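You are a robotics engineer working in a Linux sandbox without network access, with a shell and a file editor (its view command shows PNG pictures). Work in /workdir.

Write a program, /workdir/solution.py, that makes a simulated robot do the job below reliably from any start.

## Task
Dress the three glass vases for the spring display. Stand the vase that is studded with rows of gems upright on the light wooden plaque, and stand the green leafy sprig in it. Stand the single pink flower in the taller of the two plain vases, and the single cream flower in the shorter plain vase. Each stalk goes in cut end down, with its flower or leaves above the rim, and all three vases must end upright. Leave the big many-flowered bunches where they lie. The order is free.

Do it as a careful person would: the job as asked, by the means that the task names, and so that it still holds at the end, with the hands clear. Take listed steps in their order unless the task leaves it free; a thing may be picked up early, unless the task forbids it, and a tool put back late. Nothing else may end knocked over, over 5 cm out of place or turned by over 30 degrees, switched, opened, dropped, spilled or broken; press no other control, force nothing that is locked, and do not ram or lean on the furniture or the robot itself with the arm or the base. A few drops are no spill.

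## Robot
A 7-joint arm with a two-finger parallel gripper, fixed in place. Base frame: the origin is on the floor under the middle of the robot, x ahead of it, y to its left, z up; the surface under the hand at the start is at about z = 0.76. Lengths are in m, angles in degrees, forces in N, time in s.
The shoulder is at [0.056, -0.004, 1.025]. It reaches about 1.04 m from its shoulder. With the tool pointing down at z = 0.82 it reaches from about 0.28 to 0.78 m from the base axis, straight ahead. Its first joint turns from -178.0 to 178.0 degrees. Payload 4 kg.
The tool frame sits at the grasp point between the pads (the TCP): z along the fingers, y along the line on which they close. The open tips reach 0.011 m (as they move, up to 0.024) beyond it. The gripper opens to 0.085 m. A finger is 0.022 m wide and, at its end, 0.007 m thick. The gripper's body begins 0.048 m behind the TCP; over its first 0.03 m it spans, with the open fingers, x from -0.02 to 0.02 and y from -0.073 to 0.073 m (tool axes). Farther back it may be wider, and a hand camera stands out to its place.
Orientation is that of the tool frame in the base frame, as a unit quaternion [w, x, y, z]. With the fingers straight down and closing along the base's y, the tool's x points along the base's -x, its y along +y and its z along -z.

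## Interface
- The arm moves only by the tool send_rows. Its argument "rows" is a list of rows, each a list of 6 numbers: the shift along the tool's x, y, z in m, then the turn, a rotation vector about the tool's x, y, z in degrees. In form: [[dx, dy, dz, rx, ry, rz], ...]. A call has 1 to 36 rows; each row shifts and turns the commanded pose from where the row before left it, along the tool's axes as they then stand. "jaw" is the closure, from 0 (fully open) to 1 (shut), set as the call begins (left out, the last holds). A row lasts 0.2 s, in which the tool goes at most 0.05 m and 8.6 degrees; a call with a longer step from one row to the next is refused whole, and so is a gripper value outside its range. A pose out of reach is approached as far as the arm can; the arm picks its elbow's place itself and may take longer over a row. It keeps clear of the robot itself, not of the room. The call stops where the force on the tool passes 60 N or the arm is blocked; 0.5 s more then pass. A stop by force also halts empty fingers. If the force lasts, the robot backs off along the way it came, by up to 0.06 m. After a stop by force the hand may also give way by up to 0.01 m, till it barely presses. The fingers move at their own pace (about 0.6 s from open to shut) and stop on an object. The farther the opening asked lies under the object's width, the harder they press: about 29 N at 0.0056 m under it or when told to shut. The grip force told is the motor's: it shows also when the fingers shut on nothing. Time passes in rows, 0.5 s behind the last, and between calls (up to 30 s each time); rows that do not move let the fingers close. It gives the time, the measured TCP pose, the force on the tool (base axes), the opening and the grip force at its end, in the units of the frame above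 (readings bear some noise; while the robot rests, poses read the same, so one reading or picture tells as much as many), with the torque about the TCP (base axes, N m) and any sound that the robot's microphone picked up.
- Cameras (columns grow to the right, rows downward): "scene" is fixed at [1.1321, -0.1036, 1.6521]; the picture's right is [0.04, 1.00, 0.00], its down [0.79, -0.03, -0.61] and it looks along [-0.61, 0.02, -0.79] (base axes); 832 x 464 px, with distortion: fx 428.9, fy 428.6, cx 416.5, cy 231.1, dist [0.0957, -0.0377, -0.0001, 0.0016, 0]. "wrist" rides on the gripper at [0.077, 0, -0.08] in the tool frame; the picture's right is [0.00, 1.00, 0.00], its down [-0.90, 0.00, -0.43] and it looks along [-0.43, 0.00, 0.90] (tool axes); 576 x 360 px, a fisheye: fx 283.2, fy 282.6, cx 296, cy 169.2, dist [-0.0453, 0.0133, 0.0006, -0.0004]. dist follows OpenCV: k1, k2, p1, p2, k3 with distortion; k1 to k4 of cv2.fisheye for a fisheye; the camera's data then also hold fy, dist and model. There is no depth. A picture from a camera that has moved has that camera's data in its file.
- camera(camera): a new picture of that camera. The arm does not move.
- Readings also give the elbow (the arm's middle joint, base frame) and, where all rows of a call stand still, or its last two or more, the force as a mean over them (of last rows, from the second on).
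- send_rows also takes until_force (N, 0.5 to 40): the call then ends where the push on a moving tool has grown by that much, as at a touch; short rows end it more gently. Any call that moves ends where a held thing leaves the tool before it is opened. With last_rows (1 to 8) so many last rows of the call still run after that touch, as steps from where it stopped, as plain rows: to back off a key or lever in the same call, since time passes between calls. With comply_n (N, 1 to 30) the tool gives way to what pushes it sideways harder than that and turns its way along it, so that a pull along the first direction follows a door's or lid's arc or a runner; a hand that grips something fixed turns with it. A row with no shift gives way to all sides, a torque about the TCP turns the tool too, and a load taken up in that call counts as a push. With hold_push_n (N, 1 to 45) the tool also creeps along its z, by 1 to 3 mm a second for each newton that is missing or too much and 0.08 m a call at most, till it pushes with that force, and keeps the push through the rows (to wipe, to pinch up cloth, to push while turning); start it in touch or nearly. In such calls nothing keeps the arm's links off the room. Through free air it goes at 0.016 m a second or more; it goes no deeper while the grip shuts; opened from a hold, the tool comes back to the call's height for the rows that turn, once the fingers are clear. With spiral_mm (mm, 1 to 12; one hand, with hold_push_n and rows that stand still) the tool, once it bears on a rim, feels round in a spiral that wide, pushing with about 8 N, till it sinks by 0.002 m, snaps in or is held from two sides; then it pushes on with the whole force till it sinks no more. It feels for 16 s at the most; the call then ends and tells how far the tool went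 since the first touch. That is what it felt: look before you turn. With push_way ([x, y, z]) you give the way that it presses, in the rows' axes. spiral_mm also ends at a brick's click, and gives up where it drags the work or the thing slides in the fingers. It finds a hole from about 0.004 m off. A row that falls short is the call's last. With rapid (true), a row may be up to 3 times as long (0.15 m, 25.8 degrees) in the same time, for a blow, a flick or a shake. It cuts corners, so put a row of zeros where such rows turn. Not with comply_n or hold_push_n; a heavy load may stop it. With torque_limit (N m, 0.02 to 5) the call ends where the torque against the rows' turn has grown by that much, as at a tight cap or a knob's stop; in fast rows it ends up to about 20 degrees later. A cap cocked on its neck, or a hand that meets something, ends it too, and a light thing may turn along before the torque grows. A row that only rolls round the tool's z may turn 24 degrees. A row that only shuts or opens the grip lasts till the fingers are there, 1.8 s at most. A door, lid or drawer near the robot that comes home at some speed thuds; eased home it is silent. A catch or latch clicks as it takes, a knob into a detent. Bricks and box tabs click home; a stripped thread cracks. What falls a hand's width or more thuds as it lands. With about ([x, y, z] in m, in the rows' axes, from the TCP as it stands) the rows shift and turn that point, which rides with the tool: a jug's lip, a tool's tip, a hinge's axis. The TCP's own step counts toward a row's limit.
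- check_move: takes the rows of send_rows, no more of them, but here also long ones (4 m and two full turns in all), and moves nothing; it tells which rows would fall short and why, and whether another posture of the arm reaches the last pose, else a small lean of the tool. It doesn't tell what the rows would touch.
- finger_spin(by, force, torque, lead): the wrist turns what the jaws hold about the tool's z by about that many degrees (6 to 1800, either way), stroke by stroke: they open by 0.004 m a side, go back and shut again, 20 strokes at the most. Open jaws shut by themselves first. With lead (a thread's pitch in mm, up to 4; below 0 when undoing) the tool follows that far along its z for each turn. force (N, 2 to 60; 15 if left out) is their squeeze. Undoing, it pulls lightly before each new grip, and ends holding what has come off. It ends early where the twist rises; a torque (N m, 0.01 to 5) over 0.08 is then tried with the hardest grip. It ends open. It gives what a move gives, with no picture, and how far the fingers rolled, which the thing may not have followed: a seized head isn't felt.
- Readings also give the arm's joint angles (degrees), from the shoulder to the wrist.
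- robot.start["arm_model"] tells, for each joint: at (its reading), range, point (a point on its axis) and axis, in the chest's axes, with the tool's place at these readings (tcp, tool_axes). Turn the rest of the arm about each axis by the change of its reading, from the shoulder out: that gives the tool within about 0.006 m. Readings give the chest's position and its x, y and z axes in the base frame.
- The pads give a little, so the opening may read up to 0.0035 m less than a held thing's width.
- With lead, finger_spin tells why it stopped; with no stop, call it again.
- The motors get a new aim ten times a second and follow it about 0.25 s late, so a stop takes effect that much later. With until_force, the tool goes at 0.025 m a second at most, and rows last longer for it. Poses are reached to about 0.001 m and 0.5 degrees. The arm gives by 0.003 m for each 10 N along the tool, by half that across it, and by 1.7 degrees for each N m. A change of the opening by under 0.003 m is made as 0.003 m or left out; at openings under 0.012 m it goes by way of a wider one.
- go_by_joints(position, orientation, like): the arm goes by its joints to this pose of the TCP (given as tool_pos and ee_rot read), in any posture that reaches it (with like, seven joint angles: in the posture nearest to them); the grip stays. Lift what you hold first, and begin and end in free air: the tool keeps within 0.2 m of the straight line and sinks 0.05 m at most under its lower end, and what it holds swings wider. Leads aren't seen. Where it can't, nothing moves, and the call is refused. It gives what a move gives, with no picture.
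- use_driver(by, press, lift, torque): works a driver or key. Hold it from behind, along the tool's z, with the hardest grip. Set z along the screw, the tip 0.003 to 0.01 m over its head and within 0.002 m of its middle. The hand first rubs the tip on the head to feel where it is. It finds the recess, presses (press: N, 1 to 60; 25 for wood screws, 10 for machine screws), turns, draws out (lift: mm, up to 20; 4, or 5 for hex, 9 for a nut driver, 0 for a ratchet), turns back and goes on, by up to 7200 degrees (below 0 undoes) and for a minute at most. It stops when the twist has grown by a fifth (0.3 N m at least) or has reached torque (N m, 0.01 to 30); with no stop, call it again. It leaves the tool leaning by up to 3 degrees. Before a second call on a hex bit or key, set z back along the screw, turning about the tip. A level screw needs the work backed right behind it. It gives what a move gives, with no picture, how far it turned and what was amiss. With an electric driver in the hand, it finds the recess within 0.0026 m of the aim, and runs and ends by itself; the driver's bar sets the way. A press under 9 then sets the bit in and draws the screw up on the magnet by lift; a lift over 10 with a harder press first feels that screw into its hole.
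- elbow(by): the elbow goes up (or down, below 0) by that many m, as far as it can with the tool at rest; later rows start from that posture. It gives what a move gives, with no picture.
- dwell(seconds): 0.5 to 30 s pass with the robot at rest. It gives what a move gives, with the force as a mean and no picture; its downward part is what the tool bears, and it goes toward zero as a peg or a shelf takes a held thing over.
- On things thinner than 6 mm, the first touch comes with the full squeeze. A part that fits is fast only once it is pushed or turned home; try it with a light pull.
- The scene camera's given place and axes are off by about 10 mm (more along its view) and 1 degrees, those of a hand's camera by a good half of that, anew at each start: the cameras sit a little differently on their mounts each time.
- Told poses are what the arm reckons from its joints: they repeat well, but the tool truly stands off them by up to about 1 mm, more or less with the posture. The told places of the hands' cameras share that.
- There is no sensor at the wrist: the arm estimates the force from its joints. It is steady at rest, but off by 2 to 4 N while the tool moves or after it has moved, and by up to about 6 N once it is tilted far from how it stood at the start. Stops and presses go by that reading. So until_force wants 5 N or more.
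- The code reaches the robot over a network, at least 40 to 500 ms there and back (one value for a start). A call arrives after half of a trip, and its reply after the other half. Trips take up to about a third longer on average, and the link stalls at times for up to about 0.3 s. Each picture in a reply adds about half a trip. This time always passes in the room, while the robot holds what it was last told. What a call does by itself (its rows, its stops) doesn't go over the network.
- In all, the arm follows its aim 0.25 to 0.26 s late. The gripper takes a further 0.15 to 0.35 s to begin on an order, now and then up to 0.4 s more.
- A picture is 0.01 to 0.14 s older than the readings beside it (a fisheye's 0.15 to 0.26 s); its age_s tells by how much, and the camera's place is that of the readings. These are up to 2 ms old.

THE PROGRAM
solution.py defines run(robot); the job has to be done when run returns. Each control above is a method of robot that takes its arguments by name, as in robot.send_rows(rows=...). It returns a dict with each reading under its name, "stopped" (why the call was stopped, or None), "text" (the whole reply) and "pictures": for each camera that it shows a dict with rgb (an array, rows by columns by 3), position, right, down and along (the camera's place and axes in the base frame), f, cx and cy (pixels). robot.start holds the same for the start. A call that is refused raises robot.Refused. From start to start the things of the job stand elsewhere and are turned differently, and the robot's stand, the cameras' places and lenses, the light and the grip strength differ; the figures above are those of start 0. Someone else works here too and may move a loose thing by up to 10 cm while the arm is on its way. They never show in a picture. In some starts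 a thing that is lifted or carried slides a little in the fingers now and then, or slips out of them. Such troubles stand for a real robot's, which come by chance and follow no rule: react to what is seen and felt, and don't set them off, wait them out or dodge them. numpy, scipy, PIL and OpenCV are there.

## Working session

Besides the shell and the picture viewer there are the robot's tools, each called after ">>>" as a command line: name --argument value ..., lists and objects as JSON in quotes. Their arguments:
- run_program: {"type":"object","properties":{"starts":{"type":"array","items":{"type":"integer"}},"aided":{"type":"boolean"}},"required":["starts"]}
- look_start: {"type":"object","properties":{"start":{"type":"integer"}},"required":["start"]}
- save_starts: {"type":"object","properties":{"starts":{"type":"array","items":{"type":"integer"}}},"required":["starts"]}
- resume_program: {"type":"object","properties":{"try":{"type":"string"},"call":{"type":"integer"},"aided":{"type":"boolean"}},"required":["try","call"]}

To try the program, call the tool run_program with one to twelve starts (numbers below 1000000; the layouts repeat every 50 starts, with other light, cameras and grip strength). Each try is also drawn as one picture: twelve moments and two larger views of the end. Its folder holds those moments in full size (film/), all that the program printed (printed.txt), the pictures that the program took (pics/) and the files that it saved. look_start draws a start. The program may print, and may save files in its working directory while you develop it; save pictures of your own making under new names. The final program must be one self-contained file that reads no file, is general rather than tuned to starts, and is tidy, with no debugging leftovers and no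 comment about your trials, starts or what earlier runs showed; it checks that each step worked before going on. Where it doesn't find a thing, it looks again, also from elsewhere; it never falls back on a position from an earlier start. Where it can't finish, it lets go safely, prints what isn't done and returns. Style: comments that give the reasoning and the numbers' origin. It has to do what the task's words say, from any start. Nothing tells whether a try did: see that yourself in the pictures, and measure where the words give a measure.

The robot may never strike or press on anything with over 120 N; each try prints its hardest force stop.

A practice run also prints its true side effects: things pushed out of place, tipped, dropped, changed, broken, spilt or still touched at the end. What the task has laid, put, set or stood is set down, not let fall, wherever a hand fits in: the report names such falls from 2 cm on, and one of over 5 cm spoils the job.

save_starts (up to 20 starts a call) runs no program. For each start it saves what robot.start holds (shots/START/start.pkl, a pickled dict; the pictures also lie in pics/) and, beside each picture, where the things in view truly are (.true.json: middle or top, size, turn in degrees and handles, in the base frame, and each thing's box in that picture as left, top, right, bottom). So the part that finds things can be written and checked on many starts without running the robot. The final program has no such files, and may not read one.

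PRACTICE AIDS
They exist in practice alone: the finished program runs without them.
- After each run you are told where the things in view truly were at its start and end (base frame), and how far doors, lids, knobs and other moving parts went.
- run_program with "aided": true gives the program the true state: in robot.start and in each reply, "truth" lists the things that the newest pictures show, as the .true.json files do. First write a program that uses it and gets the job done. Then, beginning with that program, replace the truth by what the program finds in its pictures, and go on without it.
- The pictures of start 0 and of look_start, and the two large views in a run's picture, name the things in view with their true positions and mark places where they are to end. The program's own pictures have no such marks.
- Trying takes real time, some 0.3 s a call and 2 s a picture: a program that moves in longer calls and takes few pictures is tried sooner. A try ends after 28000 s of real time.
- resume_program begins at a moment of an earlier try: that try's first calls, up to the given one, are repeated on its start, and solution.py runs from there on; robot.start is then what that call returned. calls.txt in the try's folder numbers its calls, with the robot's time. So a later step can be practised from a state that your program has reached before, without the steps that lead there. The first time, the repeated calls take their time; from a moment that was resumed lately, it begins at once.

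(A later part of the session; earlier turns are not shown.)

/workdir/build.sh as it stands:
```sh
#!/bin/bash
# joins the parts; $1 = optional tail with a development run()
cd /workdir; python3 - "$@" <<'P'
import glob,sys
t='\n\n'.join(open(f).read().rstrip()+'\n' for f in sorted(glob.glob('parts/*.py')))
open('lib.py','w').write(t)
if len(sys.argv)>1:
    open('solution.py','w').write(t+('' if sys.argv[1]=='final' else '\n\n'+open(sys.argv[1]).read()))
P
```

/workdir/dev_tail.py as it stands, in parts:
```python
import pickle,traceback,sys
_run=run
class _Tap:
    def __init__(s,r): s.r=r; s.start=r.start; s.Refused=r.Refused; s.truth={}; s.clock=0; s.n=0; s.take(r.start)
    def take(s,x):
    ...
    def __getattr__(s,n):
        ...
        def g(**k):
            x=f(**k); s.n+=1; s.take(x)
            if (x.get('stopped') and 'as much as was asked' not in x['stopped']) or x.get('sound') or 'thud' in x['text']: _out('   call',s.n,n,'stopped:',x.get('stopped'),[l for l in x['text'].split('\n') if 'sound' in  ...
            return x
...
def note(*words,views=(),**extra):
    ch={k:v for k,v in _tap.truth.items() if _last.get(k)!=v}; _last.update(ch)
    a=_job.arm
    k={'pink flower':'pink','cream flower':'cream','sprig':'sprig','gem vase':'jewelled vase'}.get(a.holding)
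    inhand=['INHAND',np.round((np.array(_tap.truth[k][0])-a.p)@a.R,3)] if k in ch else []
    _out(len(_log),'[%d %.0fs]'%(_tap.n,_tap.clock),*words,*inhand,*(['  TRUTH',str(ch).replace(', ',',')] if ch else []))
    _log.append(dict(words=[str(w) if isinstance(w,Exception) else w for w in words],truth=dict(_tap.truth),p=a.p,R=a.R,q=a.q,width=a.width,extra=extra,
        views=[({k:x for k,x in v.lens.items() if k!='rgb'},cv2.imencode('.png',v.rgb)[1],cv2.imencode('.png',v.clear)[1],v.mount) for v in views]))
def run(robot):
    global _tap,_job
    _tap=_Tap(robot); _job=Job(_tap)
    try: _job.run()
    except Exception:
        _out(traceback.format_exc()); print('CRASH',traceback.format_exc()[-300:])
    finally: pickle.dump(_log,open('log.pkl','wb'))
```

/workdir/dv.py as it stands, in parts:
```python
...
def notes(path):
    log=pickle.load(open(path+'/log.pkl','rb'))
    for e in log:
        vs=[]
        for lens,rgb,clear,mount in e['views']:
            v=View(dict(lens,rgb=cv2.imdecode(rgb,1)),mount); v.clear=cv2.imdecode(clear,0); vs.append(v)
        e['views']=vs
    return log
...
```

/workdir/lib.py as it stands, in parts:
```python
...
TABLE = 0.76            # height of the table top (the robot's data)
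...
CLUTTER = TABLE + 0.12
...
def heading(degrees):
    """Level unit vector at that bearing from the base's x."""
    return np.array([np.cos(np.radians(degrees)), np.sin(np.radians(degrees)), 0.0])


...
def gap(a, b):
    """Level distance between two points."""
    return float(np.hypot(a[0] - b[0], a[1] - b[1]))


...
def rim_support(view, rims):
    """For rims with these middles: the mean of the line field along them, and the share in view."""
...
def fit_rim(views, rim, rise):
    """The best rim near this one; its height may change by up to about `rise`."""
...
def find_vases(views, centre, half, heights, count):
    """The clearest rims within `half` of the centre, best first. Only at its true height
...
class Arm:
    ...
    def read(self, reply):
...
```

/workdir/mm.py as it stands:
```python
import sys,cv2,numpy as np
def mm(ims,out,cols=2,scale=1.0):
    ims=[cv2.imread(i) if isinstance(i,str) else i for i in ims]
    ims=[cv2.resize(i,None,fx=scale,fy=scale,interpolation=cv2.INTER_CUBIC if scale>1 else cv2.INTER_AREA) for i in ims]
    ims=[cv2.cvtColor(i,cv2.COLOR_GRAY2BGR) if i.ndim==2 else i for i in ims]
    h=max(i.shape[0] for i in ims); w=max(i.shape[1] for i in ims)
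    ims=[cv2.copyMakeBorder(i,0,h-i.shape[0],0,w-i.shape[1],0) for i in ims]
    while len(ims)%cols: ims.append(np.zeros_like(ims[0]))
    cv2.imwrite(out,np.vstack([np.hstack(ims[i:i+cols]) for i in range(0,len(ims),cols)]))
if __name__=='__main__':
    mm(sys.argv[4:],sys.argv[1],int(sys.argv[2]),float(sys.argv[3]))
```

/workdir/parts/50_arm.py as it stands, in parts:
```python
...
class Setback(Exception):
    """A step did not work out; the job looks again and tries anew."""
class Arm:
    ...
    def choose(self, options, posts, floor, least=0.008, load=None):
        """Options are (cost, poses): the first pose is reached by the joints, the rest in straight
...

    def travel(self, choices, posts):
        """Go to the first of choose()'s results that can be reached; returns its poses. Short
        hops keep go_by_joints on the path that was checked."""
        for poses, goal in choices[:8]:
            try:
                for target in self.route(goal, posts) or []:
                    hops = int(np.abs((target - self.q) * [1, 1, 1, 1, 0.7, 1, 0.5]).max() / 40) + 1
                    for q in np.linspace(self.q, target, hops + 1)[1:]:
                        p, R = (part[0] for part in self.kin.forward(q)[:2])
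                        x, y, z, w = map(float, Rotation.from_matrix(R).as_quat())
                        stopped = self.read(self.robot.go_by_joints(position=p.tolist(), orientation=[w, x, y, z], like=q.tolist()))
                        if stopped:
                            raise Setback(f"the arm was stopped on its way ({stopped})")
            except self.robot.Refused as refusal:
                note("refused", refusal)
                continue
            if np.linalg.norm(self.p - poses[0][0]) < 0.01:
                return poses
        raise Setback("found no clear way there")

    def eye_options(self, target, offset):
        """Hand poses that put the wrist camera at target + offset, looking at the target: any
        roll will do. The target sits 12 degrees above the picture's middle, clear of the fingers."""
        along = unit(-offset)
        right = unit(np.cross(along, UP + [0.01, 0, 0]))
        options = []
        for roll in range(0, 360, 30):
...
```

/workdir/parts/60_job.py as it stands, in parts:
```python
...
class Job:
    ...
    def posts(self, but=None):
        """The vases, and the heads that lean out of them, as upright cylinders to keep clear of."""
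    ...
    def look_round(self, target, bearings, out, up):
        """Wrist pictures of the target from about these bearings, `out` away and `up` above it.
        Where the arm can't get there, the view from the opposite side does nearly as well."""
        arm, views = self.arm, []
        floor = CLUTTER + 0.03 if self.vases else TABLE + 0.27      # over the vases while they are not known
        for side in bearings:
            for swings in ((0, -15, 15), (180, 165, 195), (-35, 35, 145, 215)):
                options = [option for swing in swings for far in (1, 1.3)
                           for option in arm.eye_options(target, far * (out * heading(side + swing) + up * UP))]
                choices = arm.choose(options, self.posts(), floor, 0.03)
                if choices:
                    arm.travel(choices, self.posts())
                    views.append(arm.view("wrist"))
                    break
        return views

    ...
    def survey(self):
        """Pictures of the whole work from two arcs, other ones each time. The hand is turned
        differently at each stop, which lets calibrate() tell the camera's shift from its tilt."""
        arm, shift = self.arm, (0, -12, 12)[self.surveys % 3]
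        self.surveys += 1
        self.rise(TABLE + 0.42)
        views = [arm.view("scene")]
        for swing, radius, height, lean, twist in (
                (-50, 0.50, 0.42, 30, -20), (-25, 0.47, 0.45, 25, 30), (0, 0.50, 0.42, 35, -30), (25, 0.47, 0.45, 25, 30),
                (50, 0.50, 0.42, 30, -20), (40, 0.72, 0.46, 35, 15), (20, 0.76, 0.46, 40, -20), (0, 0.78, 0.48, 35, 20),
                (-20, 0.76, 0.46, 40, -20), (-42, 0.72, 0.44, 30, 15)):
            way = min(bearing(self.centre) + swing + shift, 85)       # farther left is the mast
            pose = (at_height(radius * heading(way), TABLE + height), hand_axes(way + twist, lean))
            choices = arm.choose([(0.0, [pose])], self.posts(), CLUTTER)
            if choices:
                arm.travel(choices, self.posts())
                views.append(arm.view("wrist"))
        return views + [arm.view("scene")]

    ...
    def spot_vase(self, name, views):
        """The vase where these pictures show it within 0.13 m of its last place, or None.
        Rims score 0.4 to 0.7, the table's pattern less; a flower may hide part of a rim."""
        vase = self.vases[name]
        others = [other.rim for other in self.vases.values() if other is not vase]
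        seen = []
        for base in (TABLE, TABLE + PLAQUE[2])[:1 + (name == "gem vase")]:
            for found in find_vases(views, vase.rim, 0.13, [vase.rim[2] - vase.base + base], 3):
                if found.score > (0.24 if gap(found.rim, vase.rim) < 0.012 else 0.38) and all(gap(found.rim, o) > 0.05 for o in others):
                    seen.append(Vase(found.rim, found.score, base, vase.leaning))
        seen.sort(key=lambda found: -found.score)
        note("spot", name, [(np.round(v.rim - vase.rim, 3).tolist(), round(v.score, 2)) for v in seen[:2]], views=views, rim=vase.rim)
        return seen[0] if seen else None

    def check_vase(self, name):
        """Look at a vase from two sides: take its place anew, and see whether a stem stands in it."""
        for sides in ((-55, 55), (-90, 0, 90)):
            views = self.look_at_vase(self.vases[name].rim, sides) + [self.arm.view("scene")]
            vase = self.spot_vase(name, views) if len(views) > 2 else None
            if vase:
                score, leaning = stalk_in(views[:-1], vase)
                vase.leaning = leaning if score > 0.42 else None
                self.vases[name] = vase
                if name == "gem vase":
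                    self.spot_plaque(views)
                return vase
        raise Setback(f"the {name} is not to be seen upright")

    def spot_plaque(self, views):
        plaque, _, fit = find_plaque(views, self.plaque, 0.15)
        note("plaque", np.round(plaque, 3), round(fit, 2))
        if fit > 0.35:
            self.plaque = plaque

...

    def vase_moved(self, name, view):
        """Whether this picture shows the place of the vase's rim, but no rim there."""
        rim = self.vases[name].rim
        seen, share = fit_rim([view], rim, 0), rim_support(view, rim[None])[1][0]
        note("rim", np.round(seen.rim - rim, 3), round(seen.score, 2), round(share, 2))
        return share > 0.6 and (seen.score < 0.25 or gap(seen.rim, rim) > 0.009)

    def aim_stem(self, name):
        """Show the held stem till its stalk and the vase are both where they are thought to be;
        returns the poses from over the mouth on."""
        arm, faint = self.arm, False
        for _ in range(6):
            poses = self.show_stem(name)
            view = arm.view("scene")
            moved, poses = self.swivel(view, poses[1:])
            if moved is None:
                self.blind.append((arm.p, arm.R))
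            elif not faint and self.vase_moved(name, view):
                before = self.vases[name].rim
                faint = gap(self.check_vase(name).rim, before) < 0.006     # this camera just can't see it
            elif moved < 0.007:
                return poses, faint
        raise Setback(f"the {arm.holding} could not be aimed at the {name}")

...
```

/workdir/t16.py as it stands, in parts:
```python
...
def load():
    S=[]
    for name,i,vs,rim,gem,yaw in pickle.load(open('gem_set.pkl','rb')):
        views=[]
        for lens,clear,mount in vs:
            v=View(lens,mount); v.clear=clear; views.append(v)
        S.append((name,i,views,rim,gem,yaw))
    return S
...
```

>>> run_program --starts '[14,33,4,2,6,7]' --aided true

```text
start 14: the program ran to its end; ended at 576 s after 282 calls; force stops 0; side effects: none; picture: runs/011_start14/film.png
truly, at the start (base frame, m): jewelled vase middle [0.389, 0.091, 0.852], turned -14.0 degrees; wooden plaque middle [0.42, -0.099, 0.767], turned 83.0 degrees; magnolia stem middle [0.483, 0.243, 0.781], turned 88.0 degrees; magnolia stem middle [0.505, -0.403, 0.787], turned -163.0 degrees; tall vase top [0.821, -0.15, 0.777], turned 31.0 degrees; green sprig middle [0.3, -0.47, 0.781], turned -90.0 degrees; medium vase middle [0.74, 0.139, 0.856], turned -46.0 degrees; polishing cloth middle [0.628, 0.383, 0.761], its own corners [[0.521, 0.48, 0.761], [0.529, 0.282, 0.761], [0.728, 0.29, 0.761], [0.72, 0.487, 0.761]], 100% lying open
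truly, at the end (base frame, m): jewelled vase middle [0.419, -0.098, 0.866], turned -14.0 degrees; wooden plaque middle [0.42, -0.099, 0.767], turned 83.0 degrees; magnolia stem middle [0.766, 0.127, 0.929], turned 24.0 degrees; magnolia stem middle [0.833, -0.158, 0.934], turned 135.0 degrees; tall vase top [0.821, -0.15, 0.777], turned 31.0 degrees; green sprig middle [0.417, -0.06, 0.945], turned -124.0 degrees; gem vase top [0.421, -0.1, 0.79], turned -14.0 degrees; table tripod middle [0.614, -0.216, 0.827], turned 8.0 degrees; tripod leg middle [0.686, -0.206, 0.786], turned to -0.0 degrees (shut 0.0, open 62.0); tripod leg middle [0.571, -0.159, 0.786], turned to -0.0 degrees (shut 0.0, open 62.0); tall vase middle [0.821, -0.15, 0.873], turned 31.0 degrees; tripod leg middle [0.587, -0.282, 0.786], turned to -0.0 degrees (shut 0.0, open 62.0); poster board middle [0.886, -0.103, 0.76], turned -90.0 degrees; medium vase middle [0.74, 0.139, 0.856], turned -46.0 degrees; narrow marbled block middle [0.963, -0.215, 0.771], turned -88.0 degrees
truly, parts that move: tripod leg turns from 0 (shut) to 62 (open) degrees: -0 at the start, -0 to -0 on the way, -0 at the end; tripod leg turns from 0 (shut) to 62 (open) degrees: -0 at the start, -0 to -0 on the way, -0 at the end; tripod leg turns from 0 (shut) to 62 (open) degrees: -0 at the start, -0 to -0 on the way, -0 at the end; loaded glue stick slides from 0 (shut) to 95 (open) mm: 0 at the start, 0 to 0 on the way, 0 at the end; tripod leg turns from 0 (shut) to 62 (open) degrees: -0 at the start, -0 to -0 on the way, -0 at the end; glue gun trigger turns from 0 (shut) to 20 (open) degrees: -0 at the start, -0 to -0 on the way, -0 at the end; wire stand turns from 0 (shut) to 100 (open) degrees: -0 at the start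, -0 to -0 on the way, -0 at the end; outlet switch turns from -12 (shut) to 12 (open) degrees: 12 at the start, 12 to 12 on the way, 12 at the end

start 33: the program ran to its end; ended at 523 s after 288 calls; force stops 0; side effects: none; picture: runs/011_start33/film.png
truly, at the start (base frame, m): jewelled vase middle [0.304, 0.264, 0.852], turned -17.0 degrees; wooden plaque middle [0.369, 0.056, 0.767], turned -149.0 degrees; magnolia stem middle [0.483, 0.493, 0.781], turned 88.0 degrees; magnolia stem middle [0.505, -0.153, 0.787], turned -163.0 degrees; green sprig middle [0.3, -0.22, 0.781], turned -90.0 degrees; gem vase top [0.305, 0.262, 0.776], turned -17.0 degrees; table tripod middle [0.614, 0.034, 0.827], turned 8.0 degrees; tripod leg middle [0.571, 0.091, 0.786], turned to -0.0 degrees (shut 0.0, open 62.0); tripod leg middle [0.587, -0.032, 0.786], turned to -0.0 degrees (shut 0.0, open 62.0); medium vase middle [0.678, 0.148, 0.856], turned 154.0 degrees; tripod leg middle [0.686, 0.044, 0.786], turned to -0.0 degrees (shut 0.0, open 62.0); tall vase middle [0.859, 0.175, 0.873], turned -157.0 degrees
truly, at the end (base frame, m): jewelled vase middle [0.366, 0.056, 0.866], turned -15.0 degrees; wooden plaque middle [0.369, 0.056, 0.767], turned -149.0 degrees; magnolia stem middle [0.676, 0.176, 0.928], turned 142.0 degrees; magnolia stem middle [0.86, 0.191, 0.934], turned -119.0 degrees; green sprig middle [0.359, 0.101, 0.941], turned -107.0 degrees; gem vase top [0.367, 0.054, 0.79], turned -15.0 degrees; table tripod middle [0.614, 0.034, 0.827], turned 8.0 degrees; tripod leg middle [0.686, 0.044, 0.786], turned to -0.0 degrees (shut 0.0, open 62.0); medium vase middle [0.678, 0.148, 0.856], turned 154.0 degrees; tall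 vase middle [0.859, 0.175, 0.873], turned -157.0 degrees; tripod leg middle [0.587, -0.032, 0.786], turned to -0.0 degrees (shut 0.0, open 62.0); narrow marbled block middle [0.963, 0.035, 0.771], turned -88.0 degrees; tripod leg middle [0.571, 0.091, 0.786], turned to -0.0 degrees (shut 0.0, open 62.0); poster board middle [0.886, 0.147, 0.76], turned -90.0 degrees; rhinestone pack middle [0.717, -0.28, 0.762], turned -101.0 degrees; open-sheet gem sticker middle [0.998, -0.18, 0.767], turned -90.0 degrees
truly, parts that move: tripod leg turns from 0 (shut) to 62 (open) degrees: -0 at the start, -0 to -0 on the way, -0 at the end; tripod leg turns from 0 (shut) to 62 (open) degrees: -0 at the start, -0 to -0 on the way, -0 at the end; tripod leg turns from 0 (shut) to 62 (open) degrees: -0 at the start, -0 to -0 on the way, -0 at the end; tripod leg turns from 0 (shut) to 62 (open) degrees: -0 at the start, -0 to -0 on the way, -0 at the end; loaded glue stick slides from 0 (shut) to 95 (open) mm: 0 at the start, 0 to 0 on the way, 0 at the end; glue gun trigger turns from 0 (shut) to 20 (open) degrees: -0 at the start, -0 to -0 on the way, -0 at the end; outlet switch turns from -12 (shut) to 12 (open) degrees: 12 at the start, 12 to 12 on the way, 12 at the end; wire stand turns from 0 (shut) to 100 (open) degrees: -0 at the start, -0 to -0 on the way, -0 at the end

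start 4: the program ran to its end; ended at 579 s after 311 calls; force stops 0; side effects: none; picture: runs/011_start4/film.png
truly, at the start (base frame, m): jewelled vase middle [0.206, 0.346, 0.852], turned 81.0 degrees; wooden plaque middle [0.508, 0.247, 0.767], turned 111.0 degrees; magnolia stem middle [0.17, 0.584, 0.781], turned 133.0 degrees; short vase top [0.433, 0.719, 0.777], turned 80.0 degrees; magnolia stem middle [0.642, 0.143, 0.787], turned -118.0 degrees; tall vase top [0.634, 0.575, 0.777], turned -149.0 degrees; green sprig middle [0.544, -0.05, 0.781], turned -45.0 degrees; gem vase top [0.209, 0.347, 0.776], turned 81.0 degrees
truly, at the end (base frame, m): jewelled vase middle [0.506, 0.246, 0.866], turned 85.0 degrees; wooden plaque middle [0.508, 0.247, 0.767], turned 111.0 degrees; magnolia stem middle [0.432, 0.747, 0.929], turned 143.0 degrees; magnolia stem middle [0.63, 0.589, 0.934], turned -89.0 degrees; green sprig middle [0.534, 0.277, 0.948], turned -79.0 degrees; table tripod middle [0.587, 0.353, 0.827], turned 53.0 degrees; tripod leg middle [0.615, 0.286, 0.786], turned to -0.0 degrees (shut 0.0, open 62.0); tripod leg middle [0.631, 0.41, 0.786], turned to -0.0 degrees (shut 0.0, open 62.0); tripod leg middle [0.516, 0.362, 0.786], turned to -0.0 degrees (shut 0.0, open 62.0); tall vase middle [0.634, 0.575, 0.873], turned -149.0 degrees; rhinestone pack middle [0.881, 0.203, 0.762], turned -56.0 degrees
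truly, parts that move: tripod leg turns from 0 (shut) to 62 (open) degrees: -0 at the start, -0 to -0 on the way, -0 at the end; tripod leg turns from 0 (shut) to 62 (open) degrees: -0 at the start, -0 to -0 on the way, -0 at the end; tripod leg turns from 0 (shut) to 62 (open) degrees: -0 at the start, -0 to -0 on the way, -0 at the end; tripod leg turns from 0 (shut) to 62 (open) degrees: -0 at the start, -0 to -0 on the way, -0 at the end; loaded glue stick slides from 0 (shut) to 95 (open) mm: 0 at the start, 0 to 0 on the way, 0 at the end; glue gun trigger turns from 0 (shut) to 20 (open) degrees: -0 at the start, -0 to -0 on the way, -0 at the end; outlet switch turns from -12 (shut) to 12 (open) degrees: 12 at the start, 12 to 12 on the way, 12 at the end

start 2: the program ran to its end; ended at 590 s after 310 calls; force stops 0; side effects: none; picture: runs/011_start2/film.png
truly, at the start (base frame, m): jewelled vase middle [0.228, 0.364, 0.852], turned -173.0 degrees; wooden plaque middle [0.507, 0.19, 0.767], turned -56.0 degrees; magnolia stem middle [0.205, 0.548, 0.781], turned 134.0 degrees; magnolia stem middle [0.677, 0.108, 0.787], turned -118.0 degrees; tall vase top [0.481, 0.516, 0.777], turned 86.0 degrees; green sprig middle [0.58, -0.085, 0.781], turned -45.0 degrees; gem vase top [0.225, 0.366, 0.776], turned -173.0 degrees; table tripod middle [0.622, 0.318, 0.827], turned 53.0 degrees; tripod leg middle [0.551, 0.327, 0.786], turned to -0.0 degrees (shut 0.0, open 62.0); tripod leg middle [0.65, 0.251, 0.786], turned to -0.0 degrees (shut 0.0, open 62.0)
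truly, at the end (base frame, m): jewelled vase middle [0.504, 0.19, 0.866], turned -171.0 degrees; wooden plaque middle [0.507, 0.19, 0.767], turned -56.0 degrees; magnolia stem middle [0.492, 0.706, 0.929], turned 83.0 degrees; magnolia stem middle [0.494, 0.523, 0.934], turned -165.0 degrees; green sprig middle [0.507, 0.242, 0.939], turned -109.0 degrees; gem vase top [0.502, 0.192, 0.79], turned -171.0 degrees; tall vase middle [0.481, 0.516, 0.873], turned 86.0 degrees; table tripod middle [0.622, 0.318, 0.827], turned 53.0 degrees; tripod leg middle [0.551, 0.327, 0.786], turned to -0.0 degrees (shut 0.0, open 62.0)
truly, parts that move: tripod leg turns from 0 (shut) to 62 (open) degrees: -0 at the start, -0 to -0 on the way, -0 at the end; tripod leg turns from 0 (shut) to 62 (open) degrees: -0 at the start, -0 to -0 on the way, -0 at the end; tripod leg turns from 0 (shut) to 62 (open) degrees: -0 at the start, -0 to -0 on the way, -0 at the end; tripod leg turns from 0 (shut) to 62 (open) degrees: -0 at the start, -0 to -0 on the way, -0 at the end; loaded glue stick slides from 0 (shut) to 95 (open) mm: 0 at the start, 0 to 0 on the way, 0 at the end; glue gun trigger turns from 0 (shut) to 20 (open) degrees: -0 at the start, -0 to -0 on the way, -0 at the end; outlet switch turns from -12 (shut) to 12 (open) degrees: 12 at the start, 12 to 12 on the way, 12 at the end; wire stand turns from 0 (shut) to 100 (open) degrees: -0 at the start, -0 to -0 on the way, -0 at the end

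start 6: the program ran to its end; ended at 522 s after 316 calls; force stops 0; side effects: none; picture: runs/011_start6/film.png
truly, at the start (base frame, m): jewelled vase middle [0.314, 0.26, 0.852], turned -119.0 degrees; wooden plaque middle [0.542, 0.234, 0.767], turned 37.0 degrees; magnolia stem middle [0.24, 0.584, 0.781], turned 134.0 degrees; short vase top [0.529, 0.717, 0.777], turned -10.0 degrees; magnolia stem middle [0.713, 0.143, 0.787], turned -118.0 degrees; tall vase top [0.642, 0.567, 0.777], turned -10.0 degrees; green sprig middle [0.615, -0.049, 0.781], turned -45.0 degrees; table tripod middle [0.658, 0.353, 0.827], turned 53.0 degrees; tripod leg middle [0.586, 0.362, 0.786], turned to -0.0 degrees (shut 0.0, open 62.0); tripod leg middle [0.685, 0.287, 0.786], turned to -0.0 degrees (shut 0.0, open 62.0); tripod leg middle [0.701, 0.41, 0.786], turned to -0.0 degrees (shut 0.0, open 62.0); tall vase middle [0.642, 0.567, 0.873], turned -10.0 degrees
truly, at the end (base frame, m): jewelled vase middle [0.541, 0.235, 0.866], turned -115.0 degrees; wooden plaque middle [0.542, 0.234, 0.767], turned 37.0 degrees; magnolia stem middle [0.542, 0.742, 0.928], turned 112.0 degrees; magnolia stem middle [0.655, 0.574, 0.934], turned -163.0 degrees; green sprig middle [0.54, 0.282, 0.941], turned -76.0 degrees; table tripod middle [0.658, 0.353, 0.827], turned 53.0 degrees; tripod leg middle [0.685, 0.287, 0.786], turned to -0.0 degrees (shut 0.0, open 62.0); tripod leg middle [0.586, 0.362, 0.786], turned to -0.0 degrees (shut 0.0, open 62.0); tripod leg middle [0.701, 0.41, 0.786], turned to -0.0 degrees (shut 0.0, open 62.0); tall vase middle [0.642, 0.567, 0.873], turned -10.0 degrees
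truly, parts that move: tripod leg turns from 0 (shut) to 62 (open) degrees: -0 at the start, -0 to -0 on the way, -0 at the end; tripod leg turns from 0 (shut) to 62 (open) degrees: -0 at the start, -0 to -0 on the way, -0 at the end; tripod leg turns from 0 (shut) to 62 (open) degrees: -0 at the start, -0 to -0 on the way, -0 at the end; tripod leg turns from 0 (shut) to 62 (open) degrees: -0 at the start, -0 to -0 on the way, -0 at the end; loaded glue stick slides from 0 (shut) to 95 (open) mm: 0 at the start, 0 to 0 on the way, 0 at the end; wire stand turns from 0 (shut) to 100 (open) degrees: -0 at the start, -0 to -0 on the way, -0 at the end

start 7: the program ran to its end; ended at 563 s after 269 calls; force stops 0; side effects: none; picture: runs/011_start7/film.png
truly, at the start (base frame, m): jewelled vase middle [0.224, 0.257, 0.852], turned -43.0 degrees; wooden plaque middle [0.372, 0.338, 0.767], turned -87.0 degrees; magnolia stem middle [0.24, 0.513, 0.781], turned 133.0 degrees; short vase top [0.598, 0.576, 0.777], turned 57.0 degrees; magnolia stem middle [0.713, 0.072, 0.787], turned -118.0 degrees; tall vase top [0.497, 0.716, 0.777], turned -32.0 degrees; green sprig middle [0.615, -0.12, 0.781], turned -45.0 degrees; gem vase top [0.224, 0.254, 0.776], turned -43.0 degrees; tripod leg middle [0.586, 0.291, 0.786], turned to -0.0 degrees (shut 0.0, open 62.0); table tripod middle [0.658, 0.282, 0.827], turned 53.0 degrees; tripod leg middle [0.685, 0.216, 0.786], turned to -0.0 degrees (shut 0.0, open 62.0); tripod leg middle [0.701, 0.339, 0.786], turned to -0.0 degrees (shut 0.0, open 62.0); medium vase middle [0.598, 0.576, 0.856], turned 57.0 degrees
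truly, at the end (base frame, m): jewelled vase middle [0.375, 0.341, 0.866], turned -45.0 degrees; wooden plaque middle [0.372, 0.338, 0.767], turned -87.0 degrees; magnolia stem middle [0.62, 0.594, 0.928], turned 78.0 degrees; magnolia stem middle [0.496, 0.732, 0.934], turned -106.0 degrees; green sprig middle [0.366, 0.388, 0.939], turned -67.0 degrees; medium vase middle [0.598, 0.576, 0.856], turned 57.0 degrees; table tripod middle [0.658, 0.282, 0.827], turned 53.0 degrees; tripod leg middle [0.586, 0.291, 0.786], turned to -0.0 degrees (shut 0.0, open 62.0); tripod leg middle [0.701, 0.339, 0.786], turned to -0.0 degrees (shut 0.0, open 62.0); tall vase middle [0.497, 0.716, 0.873], turned -32.0 degrees; tripod leg middle [0.685, 0.216, 0.786], turned to -0.0 degrees (shut 0.0, open 62.0)
truly, parts that move: tripod leg turns from 0 (shut) to 62 (open) degrees: -0 at the start, -0 to -0 on the way, -0 at the end; tripod leg turns from 0 (shut) to 62 (open) degrees: -0 at the start, -0 to -0 on the way, -0 at the end; tripod leg turns from 0 (shut) to 62 (open) degrees: -0 at the start, -0 to -0 on the way, -0 at the end; tripod leg turns from 0 (shut) to 62 (open) degrees: -0 at the start, -0 to -0 on the way, -0 at the end; loaded glue stick slides from 0 (shut) to 95 (open) mm: 0 at the start, 0 to 0 on the way, 0 at the end; wire stand turns from 0 (shut) to 100 (open) degrees: -0 at the start, -0 to -0 on the way, -0 at the end; outlet switch turns from -12 (shut) to 12 (open) degrees: 12 at the start, 12 to 12 on the way, 12 at the end; glue gun trigger turns from 0 (shut) to 20 (open) degrees: -0 at the start, -0 to -0 on the way, -0 at the end
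```

```bash
cd /workdir; cat > sumr.py <<'E'
import sys,pickle,glob,re,numpy as np
for path in sorted(sum((glob.glob('runs/'+a+'*') for a in sys.argv[1:]),[]),key=lambda p:(p.split('_')[0],int(p.split('start')[1]))):
    log=pickle.load(open(path+'/log.pkl','rb')); W=[e['words'] for e in log]
    def g(k): return [w for w in W if w[0]==k]
    sw=g('swivel'); 
    print(path[5:],'gem',[w[5][0] for w in g('vase')],'swivel min',min([w[1] for w in sw] or [0]),'moves',[int(1000*w[2][2]) for w in sw if abs(w[2][2])>0.006],
          'rim min',min([w[2] for w in g('rim')] or [0]),'home',[(int(w[1]),int(1000*w[2][2])) for w in g('home')],'refused',len(g('refused')))
    for l in open(path+'/notes.txt'):
        if re.search('SETBACK|   call|Traceback|Error|searched',l): print('    ',re.sub('TRUTH.*|INHAND.*','',l.strip())[:170])
    first={}
    for i,e in enumerate(log):
        for k,v in e['truth'].items():
            p=np.array(v[0]); 
            if k in first and 0.015<np.hypot(*(p-first[k])[:2]) and abs(p[2]-first[k][2])<0.004 and (p[2]<0.8 or 'vase' in k and p[2]<0.88): print('     MOVED',i,e['words'][0],k,np.round(p-first[k],3))
            if p[2]<0.8 and 'vase' not in k or 'vase' in k and 0.84<p[2]<0.88: first[k]=p
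    print('    ',open(path+'/printed.txt').read().strip()) if open(path+'/printed.txt').read().strip() else None
E
python3 sumr.py 011; python3 sumr.py 009 010 | grep MOVED
```

```text
011_start2 gem [-0.01, 0.001, 0.258] swivel min 0.54 moves [-42] rim min 0.42 home [(1, 2), (0, 0), (1, 0)] refused 15
011_start4 gem [0.002, -0.003, 0.238] swivel min 0.55 moves [-10, -19, -9] rim min 0.46 home [(1, 3), (0, 2), (1, 1)] refused 4
     56 [221 427s] SETBACK the sprig is no longer where it was
     MOVED 55    shows sprig [ 0.06  -0.003  0.   ]
011_start6 gem [0.009, 0.008, 0.219] swivel min 0.69 moves [] rim min 0.57 home [(0, 0), (0, 0), (1, 14)] refused 1
     51 [212 359s] SETBACK the sprig is no longer where it was
     65 [255 420s] SETBACK the gem vase is no longer where it was
     MOVED 50    shows sprig [0.072 0.021 0.   ]
011_start7 gem [0.002, -0.013, 0.289] swivel min 0.71 moves [] rim min 0.57 home [(1, 3), (1, 3), (1, 3)] refused 0
011_start14 gem [0.018, 0.0, 0.037, 0.272] swivel min 0.59 moves [-42, -19, -10] rim min 0.49 home [(0, 0), (1, 3), (1, 0)] refused 0
011_start33 gem [0.012, -0.01, 0.342] swivel min 0.64 moves [-14, -14, -19] rim min 0.28 home [(0, 1), (1, 2), (0, -2)] refused 2
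     MOVED 69 spot cream [-0.015 -0.007  0.   ]
```

View /workdir/runs/011_start2/film.png

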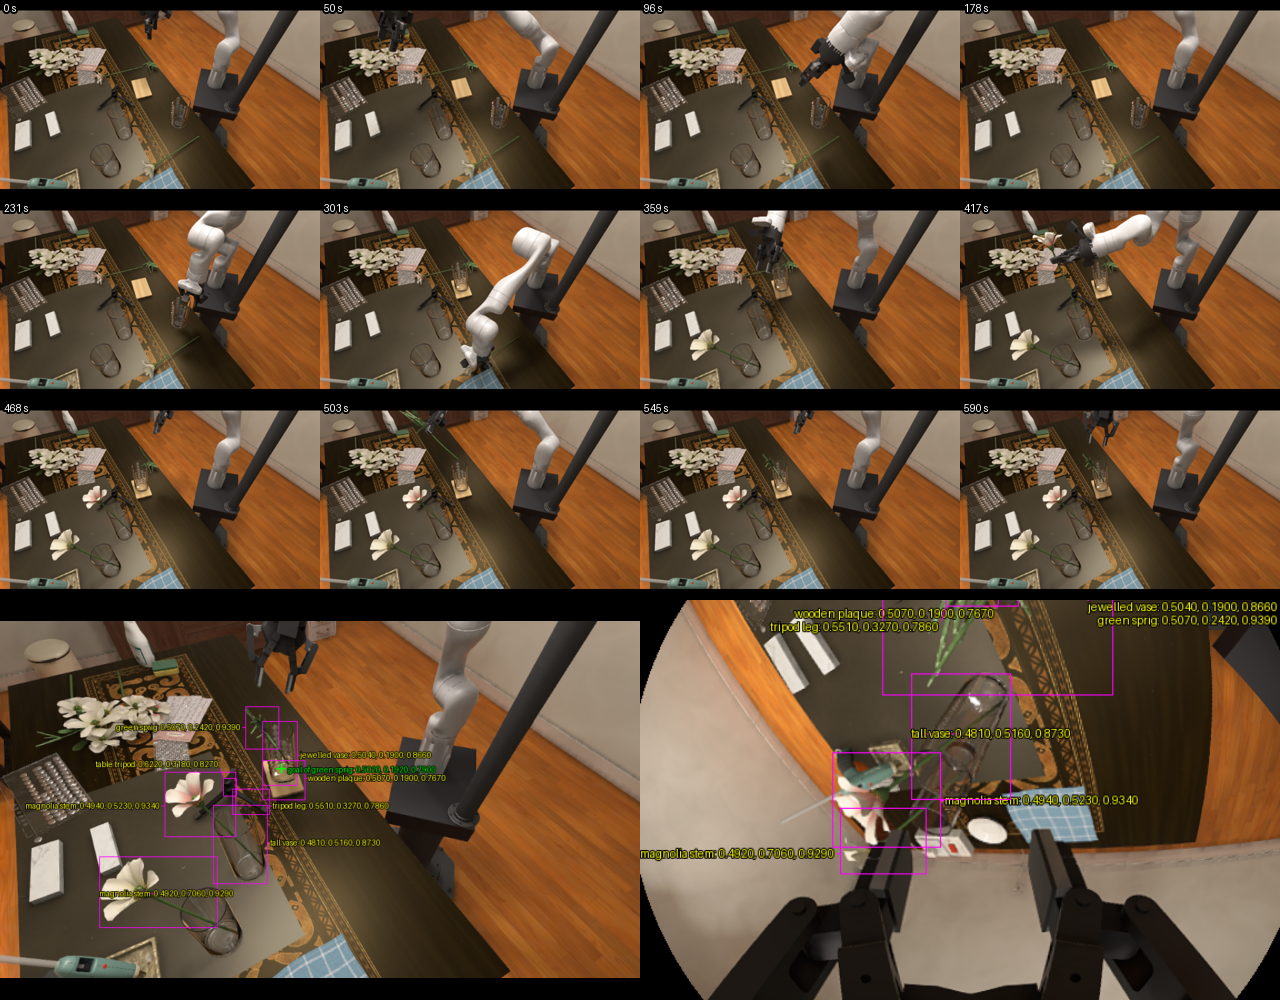

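```bash
cd /workdir; sed -n '57,82p' runs/011_start6/notes.txt | cut -c1-230; grep -n refused runs/011_start2/notes.txt | cut -c1-100 | head -20; grep "\] rim" runs/011_start33/notes.txt | cut -c1-100
```

```text
56 [234 391s] located sprig [([[0.785, -0.168, 0.762], [0.643, -0.011, 0.77]], 0.212, 0.24, 0.0)]
57 [237 399s]    shows 87 1.0
58 [239 401s]    shows 56 1.0
59 [243 406s] gripped 0.0061 [ 1.2 -1.2  1.4] [ -5.  54.  -5.  71.   4.  55. 135.] [-0.0002 -0.0002  0.0168] [ 1.   -0.   -0.05]
60 [247 409s] lifted 0.0061 INHAND [-0.024  0.018  0.005]   TRUTH {'sprig': ([0.687,-0.029,0.911],-43.0,0)}
61 [251 416s] swivel 0.79 [-0.     0.    -0.002] [-37.  38. -45.  90. -55.  83. 139.] INHAND [-0.023  0.018  0.005]   TRUTH {'sprig': ([0.496,0.227,1.168],-6.0,81)}
62 [251 416s] rim [0.001 0.009 0.   ] 0.65 1.0
63 [254 420s] swivel 0.77 [0. 0. 0.] [-36.  43. -44.  94. -53.  80. 145.] INHAND [-0.023  0.018  0.005]   TRUTH {'sprig': ([0.496,0.228,1.114],-5.0,82)}
64 [254 420s] rim [0.001 0.009 0.   ] 0.57 1.0
65 [255 420s] SETBACK the gem vase is no longer where it was
66 [258 424s] swivel 0.79 [0. 0. 0.] [-37.  38. -46.  90. -54.  84. 139.] INHAND [-0.022  0.018  0.005]   TRUTH {'sprig': ([0.496,0.227,1.168],-4.0,82)}
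67 [258 424s] rim [0.001 0.009 0.   ] 0.63 1.0
68 [266 437s] spot gem vase [([-0.004, -0.003, -0.014], 0.5), ([0.001, 0.009, 0.0], 0.48)] INHAND [-0.022  0.018  0.004]   TRUTH {'sprig': ([0.421,-0.041,1.123],-176.0,48)}
69 [266 437s]    stalk_in [0. 0.] 0.0
70 [266 437s] plaque [0.542 0.236 0.774] 0.71
71 [269 444s] swivel 0.79 [0. 0. 0.] [-38.  39. -47.  92. -53.  82. 141.] INHAND [-0.023  0.018  0.004]   TRUTH {'sprig': ([0.492,0.223,1.154],-5.0,82)}
72 [272 448s] swivel 0.77 [0. 0. 0.] [-37.  44. -45.  95. -52.  78. 148.] INHAND [-0.023  0.019  0.005]   TRUTH {'sprig': ([0.493,0.225,1.099],-4.0,82)}
73 [277 458s] home True [-0.0007  0.0004  0.014 ] 0.0 [-0.3  0.   2.3] INHAND [-0.023  0.019  0.004]   TRUTH {'sprig': ([0.552,0.232,0.961],-45.0,81)}
74 [289 478s] spot gem vase [([0.004, 0.003, 0.014], 0.4)]   TRUTH {'sprig': ([0.54,0.282,0.941],-76.0,88)}
75 [289 478s]    stalk_in [0.85 0.98] 104.0
76 [289 478s] plaque [0.542 0.232 0.774] 0.66
77 [297 491s] spot gem vase [([0.0, 0.001, 0.0], 0.42), ([0.005, -0.001, -0.014], 0.25)]
78 [297 491s]    stalk_in [0.85 0.99] 104.0
79 [297 491s] plaque [0.542 0.234 0.774] 0.65
80 [306 507s] spot short vase [([-0.001, -0.001, 0.0], 0.44)]
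81 [306 507s]    stalk_in [0.95 0.91] 56.0
4:3 [49 109s] refused it found no way there; nothing moved
5:4 [55 144s] refused it found no way there; nothing moved
6:5 [55 144s] refused it found no way there; nothing moved
7:6 [55 144s] refused it found no way there; nothing moved
8:7 [56 146s] refused it found no way there; nothing moved
9:8 [58 150s] refused it found no way there; nothing moved
10:9 [58 150s] refused it found no way there; nothing moved
12:11 [68 183s] refused it found no way there; nothing moved
13:12 [69 186s] refused it found no way there; nothing moved
14:13 [69 186s] refused it found no way there; nothing moved
15:14 [69 186s] refused it found no way there; nothing moved
16:15 [69 186s] refused it found no way there; nothing moved
17:16 [70 188s] refused it found no way there; nothing moved
18:17 [76 206s] refused it found no way there; nothing moved
38:37 [142 315s] refused it found no way there; nothing moved INHAND [-0.078 -0.003 -0.003]   TRUTH 
24 [123 238s] rim [-0.002  0.001  0.   ] 0.6 1.0
26 [125 240s] rim [-0.001  0.001  0.   ] 0.59 1.0
28 [128 245s] rim [-0.001  0.001  0.   ] 0.58 1.0
40 [178 335s] rim [0.001 0.004 0.   ] 0.33 1.0
42 [180 337s] rim [0.    0.002 0.   ] 0.31 1.0
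44 [183 341s] rim [0.    0.002 0.   ] 0.28 1.0
57 [234 425s] rim [0.001 0.001 0.   ] 0.49 1.0
59 [236 428s] rim [0.001 0.    0.   ] 0.49 1.0
61 [239 432s] rim [0.001 0.    0.   ] 0.42 1.0
```

```bash
cd /workdir; cat > t19.py <<'E'
import sys,pickle,glob,numpy as np
from lib import heading
rows=[]
for path in sorted(glob.glob('runs/01*')):
    log=pickle.load(open(path+'/log.pkl','rb'))
    for i,e in enumerate(log):
        w=e['words']
        if w[0]=='spot' and w[2]:
            key={'gem vase':'jewelled vase'}.get(w[1],w[1]); t=e['truth'].get(key)
            if not t or (t[2] or 0)>10: continue
            c=np.array(t[0],float)
            if key=='jewelled vase': c=c-0.003*heading(t[1]+117)
            est=e['extra']['rim']+w[2][0][0]; err=np.hypot(*(est-c)[:2])
            rows.append((w[1],err,w[2][0][1]))
            if err>0.005: print(path[5:],i,w[1],np.round(est-c,3),w[2],len(e['views']))
for n in ('gem vase','short vase','tall vase'):
    r=np.array([x[1:] for x in rows if x[0]==n]); print(n,len(r),np.round(np.percentile(r[:,0],[50,90,100]),4),np.round(np.percentile(r[:,1],[0,10,50]),2))
E
python3 t19.py
```

```text
010_start12 6 gem vase [-0.006  0.     0.093] [([-0.006, 0.002, 0.0], 0.55)] 3
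010_start14 95 gem vase [ 0.005 -0.004  0.089] [([0.004, -0.003, 0.0], 0.42)] 3
010_start16 8 gem vase [ 0.007 -0.004  0.102] [([0.005, -0.001, 0.014], 0.57), ([0.001, -0.001, 0.0], 0.54)] 2
010_start9 8 gem vase [ 0.    -0.006  0.088] [([-0.001, -0.001, 0.0], 0.61), ([-0.003, 0.007, 0.014], 0.46)] 2
010_start9 13 gem vase [ 0.006 -0.007  0.088] [([0.005, -0.005, 0.014], 0.46)] 3
010_start9 28 short vase [ 0.004 -0.005  0.093] [([-0.001, -0.004, 0.0], 0.57)] 3
010_start9 43 gem vase [-0.001 -0.006  0.088] [([-0.007, 0.001, 0.0], 0.5)] 3
010_start9 66 gem vase [ 0.    -0.006  0.088] [([0.0, -0.002, 0.0], 0.42)] 3
011_start6 45 gem vase [-0.001 -0.007  0.094] [([-0.002, -0.002, 0.0], 0.5)] 3
011_start6 52 gem vase [-0.001 -0.006  0.094] [([0.0, 0.001, 0.0], 0.45)] 3
011_start6 68 gem vase [-0.005 -0.009  0.08 ] [([-0.004, -0.003, -0.014], 0.5), ([0.001, 0.009, 0.0], 0.48)] 3
011_start6 74 gem vase [-0.001 -0.006  0.094] [([0.004, 0.003, 0.014], 0.4)] 3
011_start6 77 gem vase [-0.001 -0.006  0.094] [([0.0, 0.001, 0.0], 0.42), ([0.005, -0.001, -0.014], 0.25)] 3
gem vase 105 [0.0026 0.0056 0.0105] [0.34 0.42 0.51]
short vase 51 [0.0019 0.0032 0.006 ] [0.42 0.43 0.53]
tall vase 50 [0.0022 0.0047 0.0049] [0.35 0.46 0.55]
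```

```bash
cd /workdir; cat > t20.py <<'E'
from dv import *
rng=np.random.default_rng(0); T=[];F=[];T2=[];F2=[]
for path in sorted(glob.glob('runs/01*')):
    log=notes(path)
    for i,e in enumerate(log):
        if e['words'][0]=='rim':
            v=log[i-1]['views'][0]; tip=log[i-1]['p']+log[i-1]['R']@log[i-1]['extra']['held'][0]
            rims=[x['extra']['rim']+x['words'][2][0][0] for x in log[:i] if x['words'][0]=='spot' and x['words'][2]]
            name=[x['words'][1] for x in log[:i] if x['words'][0]=='spot' and x['words'][2]]
            rim=rims[-1]
            s=fit_rim([v],rim,0).score; T.append(s)
            def wide(r):
                return max(f.score for f in find_vases([v],r,0.11,[r[2]],2))
            T2.append(s-wide(rim))
            for k in range(6):
                d=rng.uniform(0.02,0.1); r=rim+d*heading(rng.uniform(0,360))
                if rim_support(v,r[None])[1][0]>0.6: f=fit_rim([v],r,0).score; F.append((f,d)); F2.append(f-wide(r))
F=np.array(F); print('true',np.round(np.sort(T)[:8],2),len(T)); print('false',np.round(np.percentile(F[:,0],[50,80,90,95,99,100]),2),len(F))
print('true-wide',np.round(np.sort(T2)[:8],2)); print('false-wide',np.round(np.percentile(F2,[50,80,90,95,99,100]),2))
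E
python3 t20.py
```

```text
true [0.28 0.31 0.33 0.37 0.4  0.42 0.46 0.46] 69
false [0.12 0.21 0.26 0.3  0.41 0.64] 413
true-wide [-0.19 -0.14 -0.12 -0.09 -0.09 -0.08 -0.05 -0.04]
false-wide [-0.48 -0.35 -0.27 -0.21 -0.12  0.  ]
```

```bash
cd /workdir; sed -n '45,60p' runs/011_start2/calls.txt | cut -c1-260; cat parts/40_kin.py; cat parts/32_plaque.py | head -24
```

```text
45 100.2 s camera
46 102.9 s go_by_joints
47 105.3 s go_by_joints
48 105.5 s camera
49 108.7 s go_by_joints
50 122.8 s go_by_joints
51 132.6 s go_by_joints
52 136.5 s go_by_joints
53 140.4 s go_by_joints
54 140.5 s camera
55 143.6 s go_by_joints
56 146.2 s go_by_joints
57 148.2 s go_by_joints
58 150.2 s go_by_joints
59 152.5 s go_by_joints
60 154.4 s go_by_joints
# ---------------------------------------------------------------- the arm's kinematics

class Kinematics:
    """Forward and inverse kinematics from robot.start["arm_model"], for many postures at once."""

    def __init__(self, start):
        model = start["arm_model"]
        origin, chest = np.array(start["chest position"]), np.array(start["chest axes"])
        self.zero = np.array(model["at"], float)
        self.low, self.high = np.array(model["range"], float).T
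        self.points = origin + np.array(model["point"]) @ chest
        self.axes = unit(np.array(model["axis"]) @ chest)
        self.tcp = origin + np.array(model["tcp"]) @ chest
        self.tool = Rotation.from_matrix((np.array(model["tool_axes"]) @ chest).T).as_matrix()

    def forward(self, q):
        """TCP, tool axes, and each joint's point and axis, for rows of joint angles."""
        change = np.radians(np.atleast_2d(q) - self.zero)
        R, t = np.tile(np.eye(3), (len(change), 1, 1)), np.zeros((len(change), 3))
        points, axes = [], []
        for j, (point, axis) in enumerate(zip(self.points, self.axes)):
            points.append(R @ point + t)
            axes.append(R @ axis)
            R = R @ Rotation.from_rotvec(change[:, j, None] * axis).as_matrix()
            t = points[-1] - R @ point
        return R @ self.tcp + t, R @ self.tool, np.stack(points, 1), np.stack(axes, 1)

    def inverse(self, p, R, seeds, rounds=40):
        """Damped least squares from each seed; the postures and which of them reach the pose."""
        q = np.array(np.atleast_2d(seeds), float)
        for _ in range(rounds + 1):
            tcp, tool, points, axes = self.forward(q)
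            twist = Rotation.from_matrix(R @ tool.transpose(0, 2, 1)).as_rotvec()
            miss = np.hstack([p - tcp, 0.3 * twist])          # 0.3 m: wrist to TCP
            reached = np.linalg.norm(miss, axis=1) < 5e-4
            if reached.all():
                break
            J = np.concatenate([np.cross(axes, tcp[:, None] - points), 0.3 * axes], 2)
            JJ = J.transpose(0, 2, 1) @ J + 2e-4 * np.eye(6)
            step = np.degrees(J @ np.linalg.solve(JJ, miss[..., None]))[..., 0]
            step *= np.minimum(1, 25 / np.maximum(np.abs(step).max(1, keepdims=True), 1e-9))
            q = np.where(reached[:, None], q, np.clip(q + step, self.low, self.high))
        return q, reached

    def margin(self, q):
        """Degrees to the nearest end of a joint's range."""
        return np.minimum(q - self.low, self.high - q).min(-1)
# ---------------------------------------------------------------- finding the plaque

def blend(views, image_of, points):
    """Mean over the views of an image made from each, at these points; near and steep views count most."""
    total, weights = 0, 0
    for view in views:
        ray = view.place - points
        distance = np.linalg.norm(ray, axis=-1)
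        weight = view.sees(points) * view.lens["f"] * np.maximum(ray[..., 2], 0) / distance**2
        total, weights = total + weight * view.sample(image_of(view), points), weights + weight
    return (total / (weights + 20)).astype(np.float32)      # a usual view weighs about 400


def cached(make):
    """Keeps the image that is made from a view with that view."""
    def image_of(view):
        if make not in view.cache:
            view.cache[make] = make(view).astype(np.float32)
        return view.cache[make]
    return image_of


def log_colours(view):
    return np.log(cv2.GaussianBlur(view.rgb.astype(np.float32), (0, 0), 0.7) + 15).transpose(2, 0, 1)
```

```bash
cd /workdir; python3 - <<'E'
def sub(f,a,b,n=1):
    s=open(f).read(); assert s.count(a)==n,(f,a,s.count(a)); open(f,'w').write(s.replace(a,b))
f='parts/60_job.py'
s=open(f).read(); i=s.index('    def vase_moved'); j=s.index('    def aim_stem')
s=s[:i]+'''    def vase_moved(self, name, view):
        """Whether this picture shows the place of the vase's rim, but no rim there or a clearer one
        near by. In a single picture a rim scores 0.28 and more, the table's pattern mostly under 0.22."""
        rim = self.vases[name].rim
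        if rim_support(view, rim[None])[1][0] < 0.6:
            return False
        here, near = fit_rim([view], rim, 0), find_vases([view], rim, 0.11, [rim[2]], 2)[0]
        note("rim", np.round(here.rim - rim, 3), round(here.score, 2), round(near.score, 2))
        return here.score < max(0.22, near.score - 0.15)

'''+s[j:]
open(f,'w').write(s)
sub(f,'''                if found.score > (0.24 if gap(found.rim, vase.rim) < 0.012 else 0.38) and all(gap(found.rim, o) > 0.05 for o in others):
                    seen''','''                # Only on the plaque can a vase stand nearer to its middle than 0.088 (half of each one's width).
                fits = name != "gem vase" or (base > TABLE) == (gap(found.rim, self.plaque) < 0.078)
                if fits and found.score > (0.24 if gap(found.rim, vase.rim) < 0.012 else 0.38) and all(gap(found.rim, o) > 0.05 for o in others):
                    seen''')
sub(f,'''            vase = self.spot_vase(name, views) if len(views) > 2 else None
''','''            if name == "gem vase":
                self.spot_plaque(views)
            vase = self.spot_vase(name, views) if len(views) > 2 else None
''')
sub(f,'''                self.vases[name] = vase
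                if name == "gem vase":
                    self.spot_plaque(views)
''','''                self.vases[name] = vase
''')
sub(f,'''                choices = arm.choose(options, self.posts(), floor, 0.03)
                if choices:
                    arm.travel(choices, self.posts())
                    views''','''                if arm.try_travel(arm.choose(options, self.posts(), floor, 0.03), self.posts()):
                    views''')
sub(f,'''            choices = arm.choose([(0.0, [pose])], self.posts(), CLUTTER)
            if choices:
                arm.travel(choices, self.posts())
''','''            if arm.try_travel(arm.choose([(0.0, [pose])], self.posts(), CLUTTER), self.posts()):
''')
f='parts/50_arm.py'
sub(f,'''    def travel(self, choices, posts):
        """Go to the first of choose()'s results that can be reached; returns its poses. Short
        hops''','''    def try_travel(self, choices, posts):
        """Go to the first of choose()'s results that can be reached; returns its poses, or None. Short
        hops''')
sub(f,'''                return poses
        raise Setback("found no clear way there")
''','''                return poses
        return None

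    def travel(self, choices, posts):
        poses = self.try_travel(choices, posts)
        if poses is None:
            raise Setback("found no clear way there")
        return poses
''')
f='dev_tail.py'
sub(f,'''            x=f(**k); s.n+=1; s.take(x)
''','''            t0=time.process_time()-s.cpu; c0=s.clock
            try: x=f(**k)
            except s.Refused:
                if n=='go_by_joints': _hops.append((s.n,_job.arm.q,k['like'],None,0,_job.arm.holding))
                raise
            s.n+=1; s.take(x); s.cpu=time.process_time()
            if n=='go_by_joints': _hops.append((s.n,_job.arm.q,k['like'],x['joint angles'],s.clock-c0-t0,_job.arm.holding))
''')
sub(f,'s.n=0; s.take','s.n=0; s.cpu=0; s.take')
sub(f,'import pickle,traceback,sys','import pickle,traceback,sys,time\n_hops=[]')
sub(f,"finally: pickle.dump(_log,open('log.pkl','wb'))","finally: pickle.dump(_log,open('log.pkl','wb')); pickle.dump((_hops,{k:robot.start[k] for k in ('arm_model','chest position','chest axes')}),open('hops.pkl','wb'))")
E
./build.sh dev_tail.py
```

```text
(no output)
```

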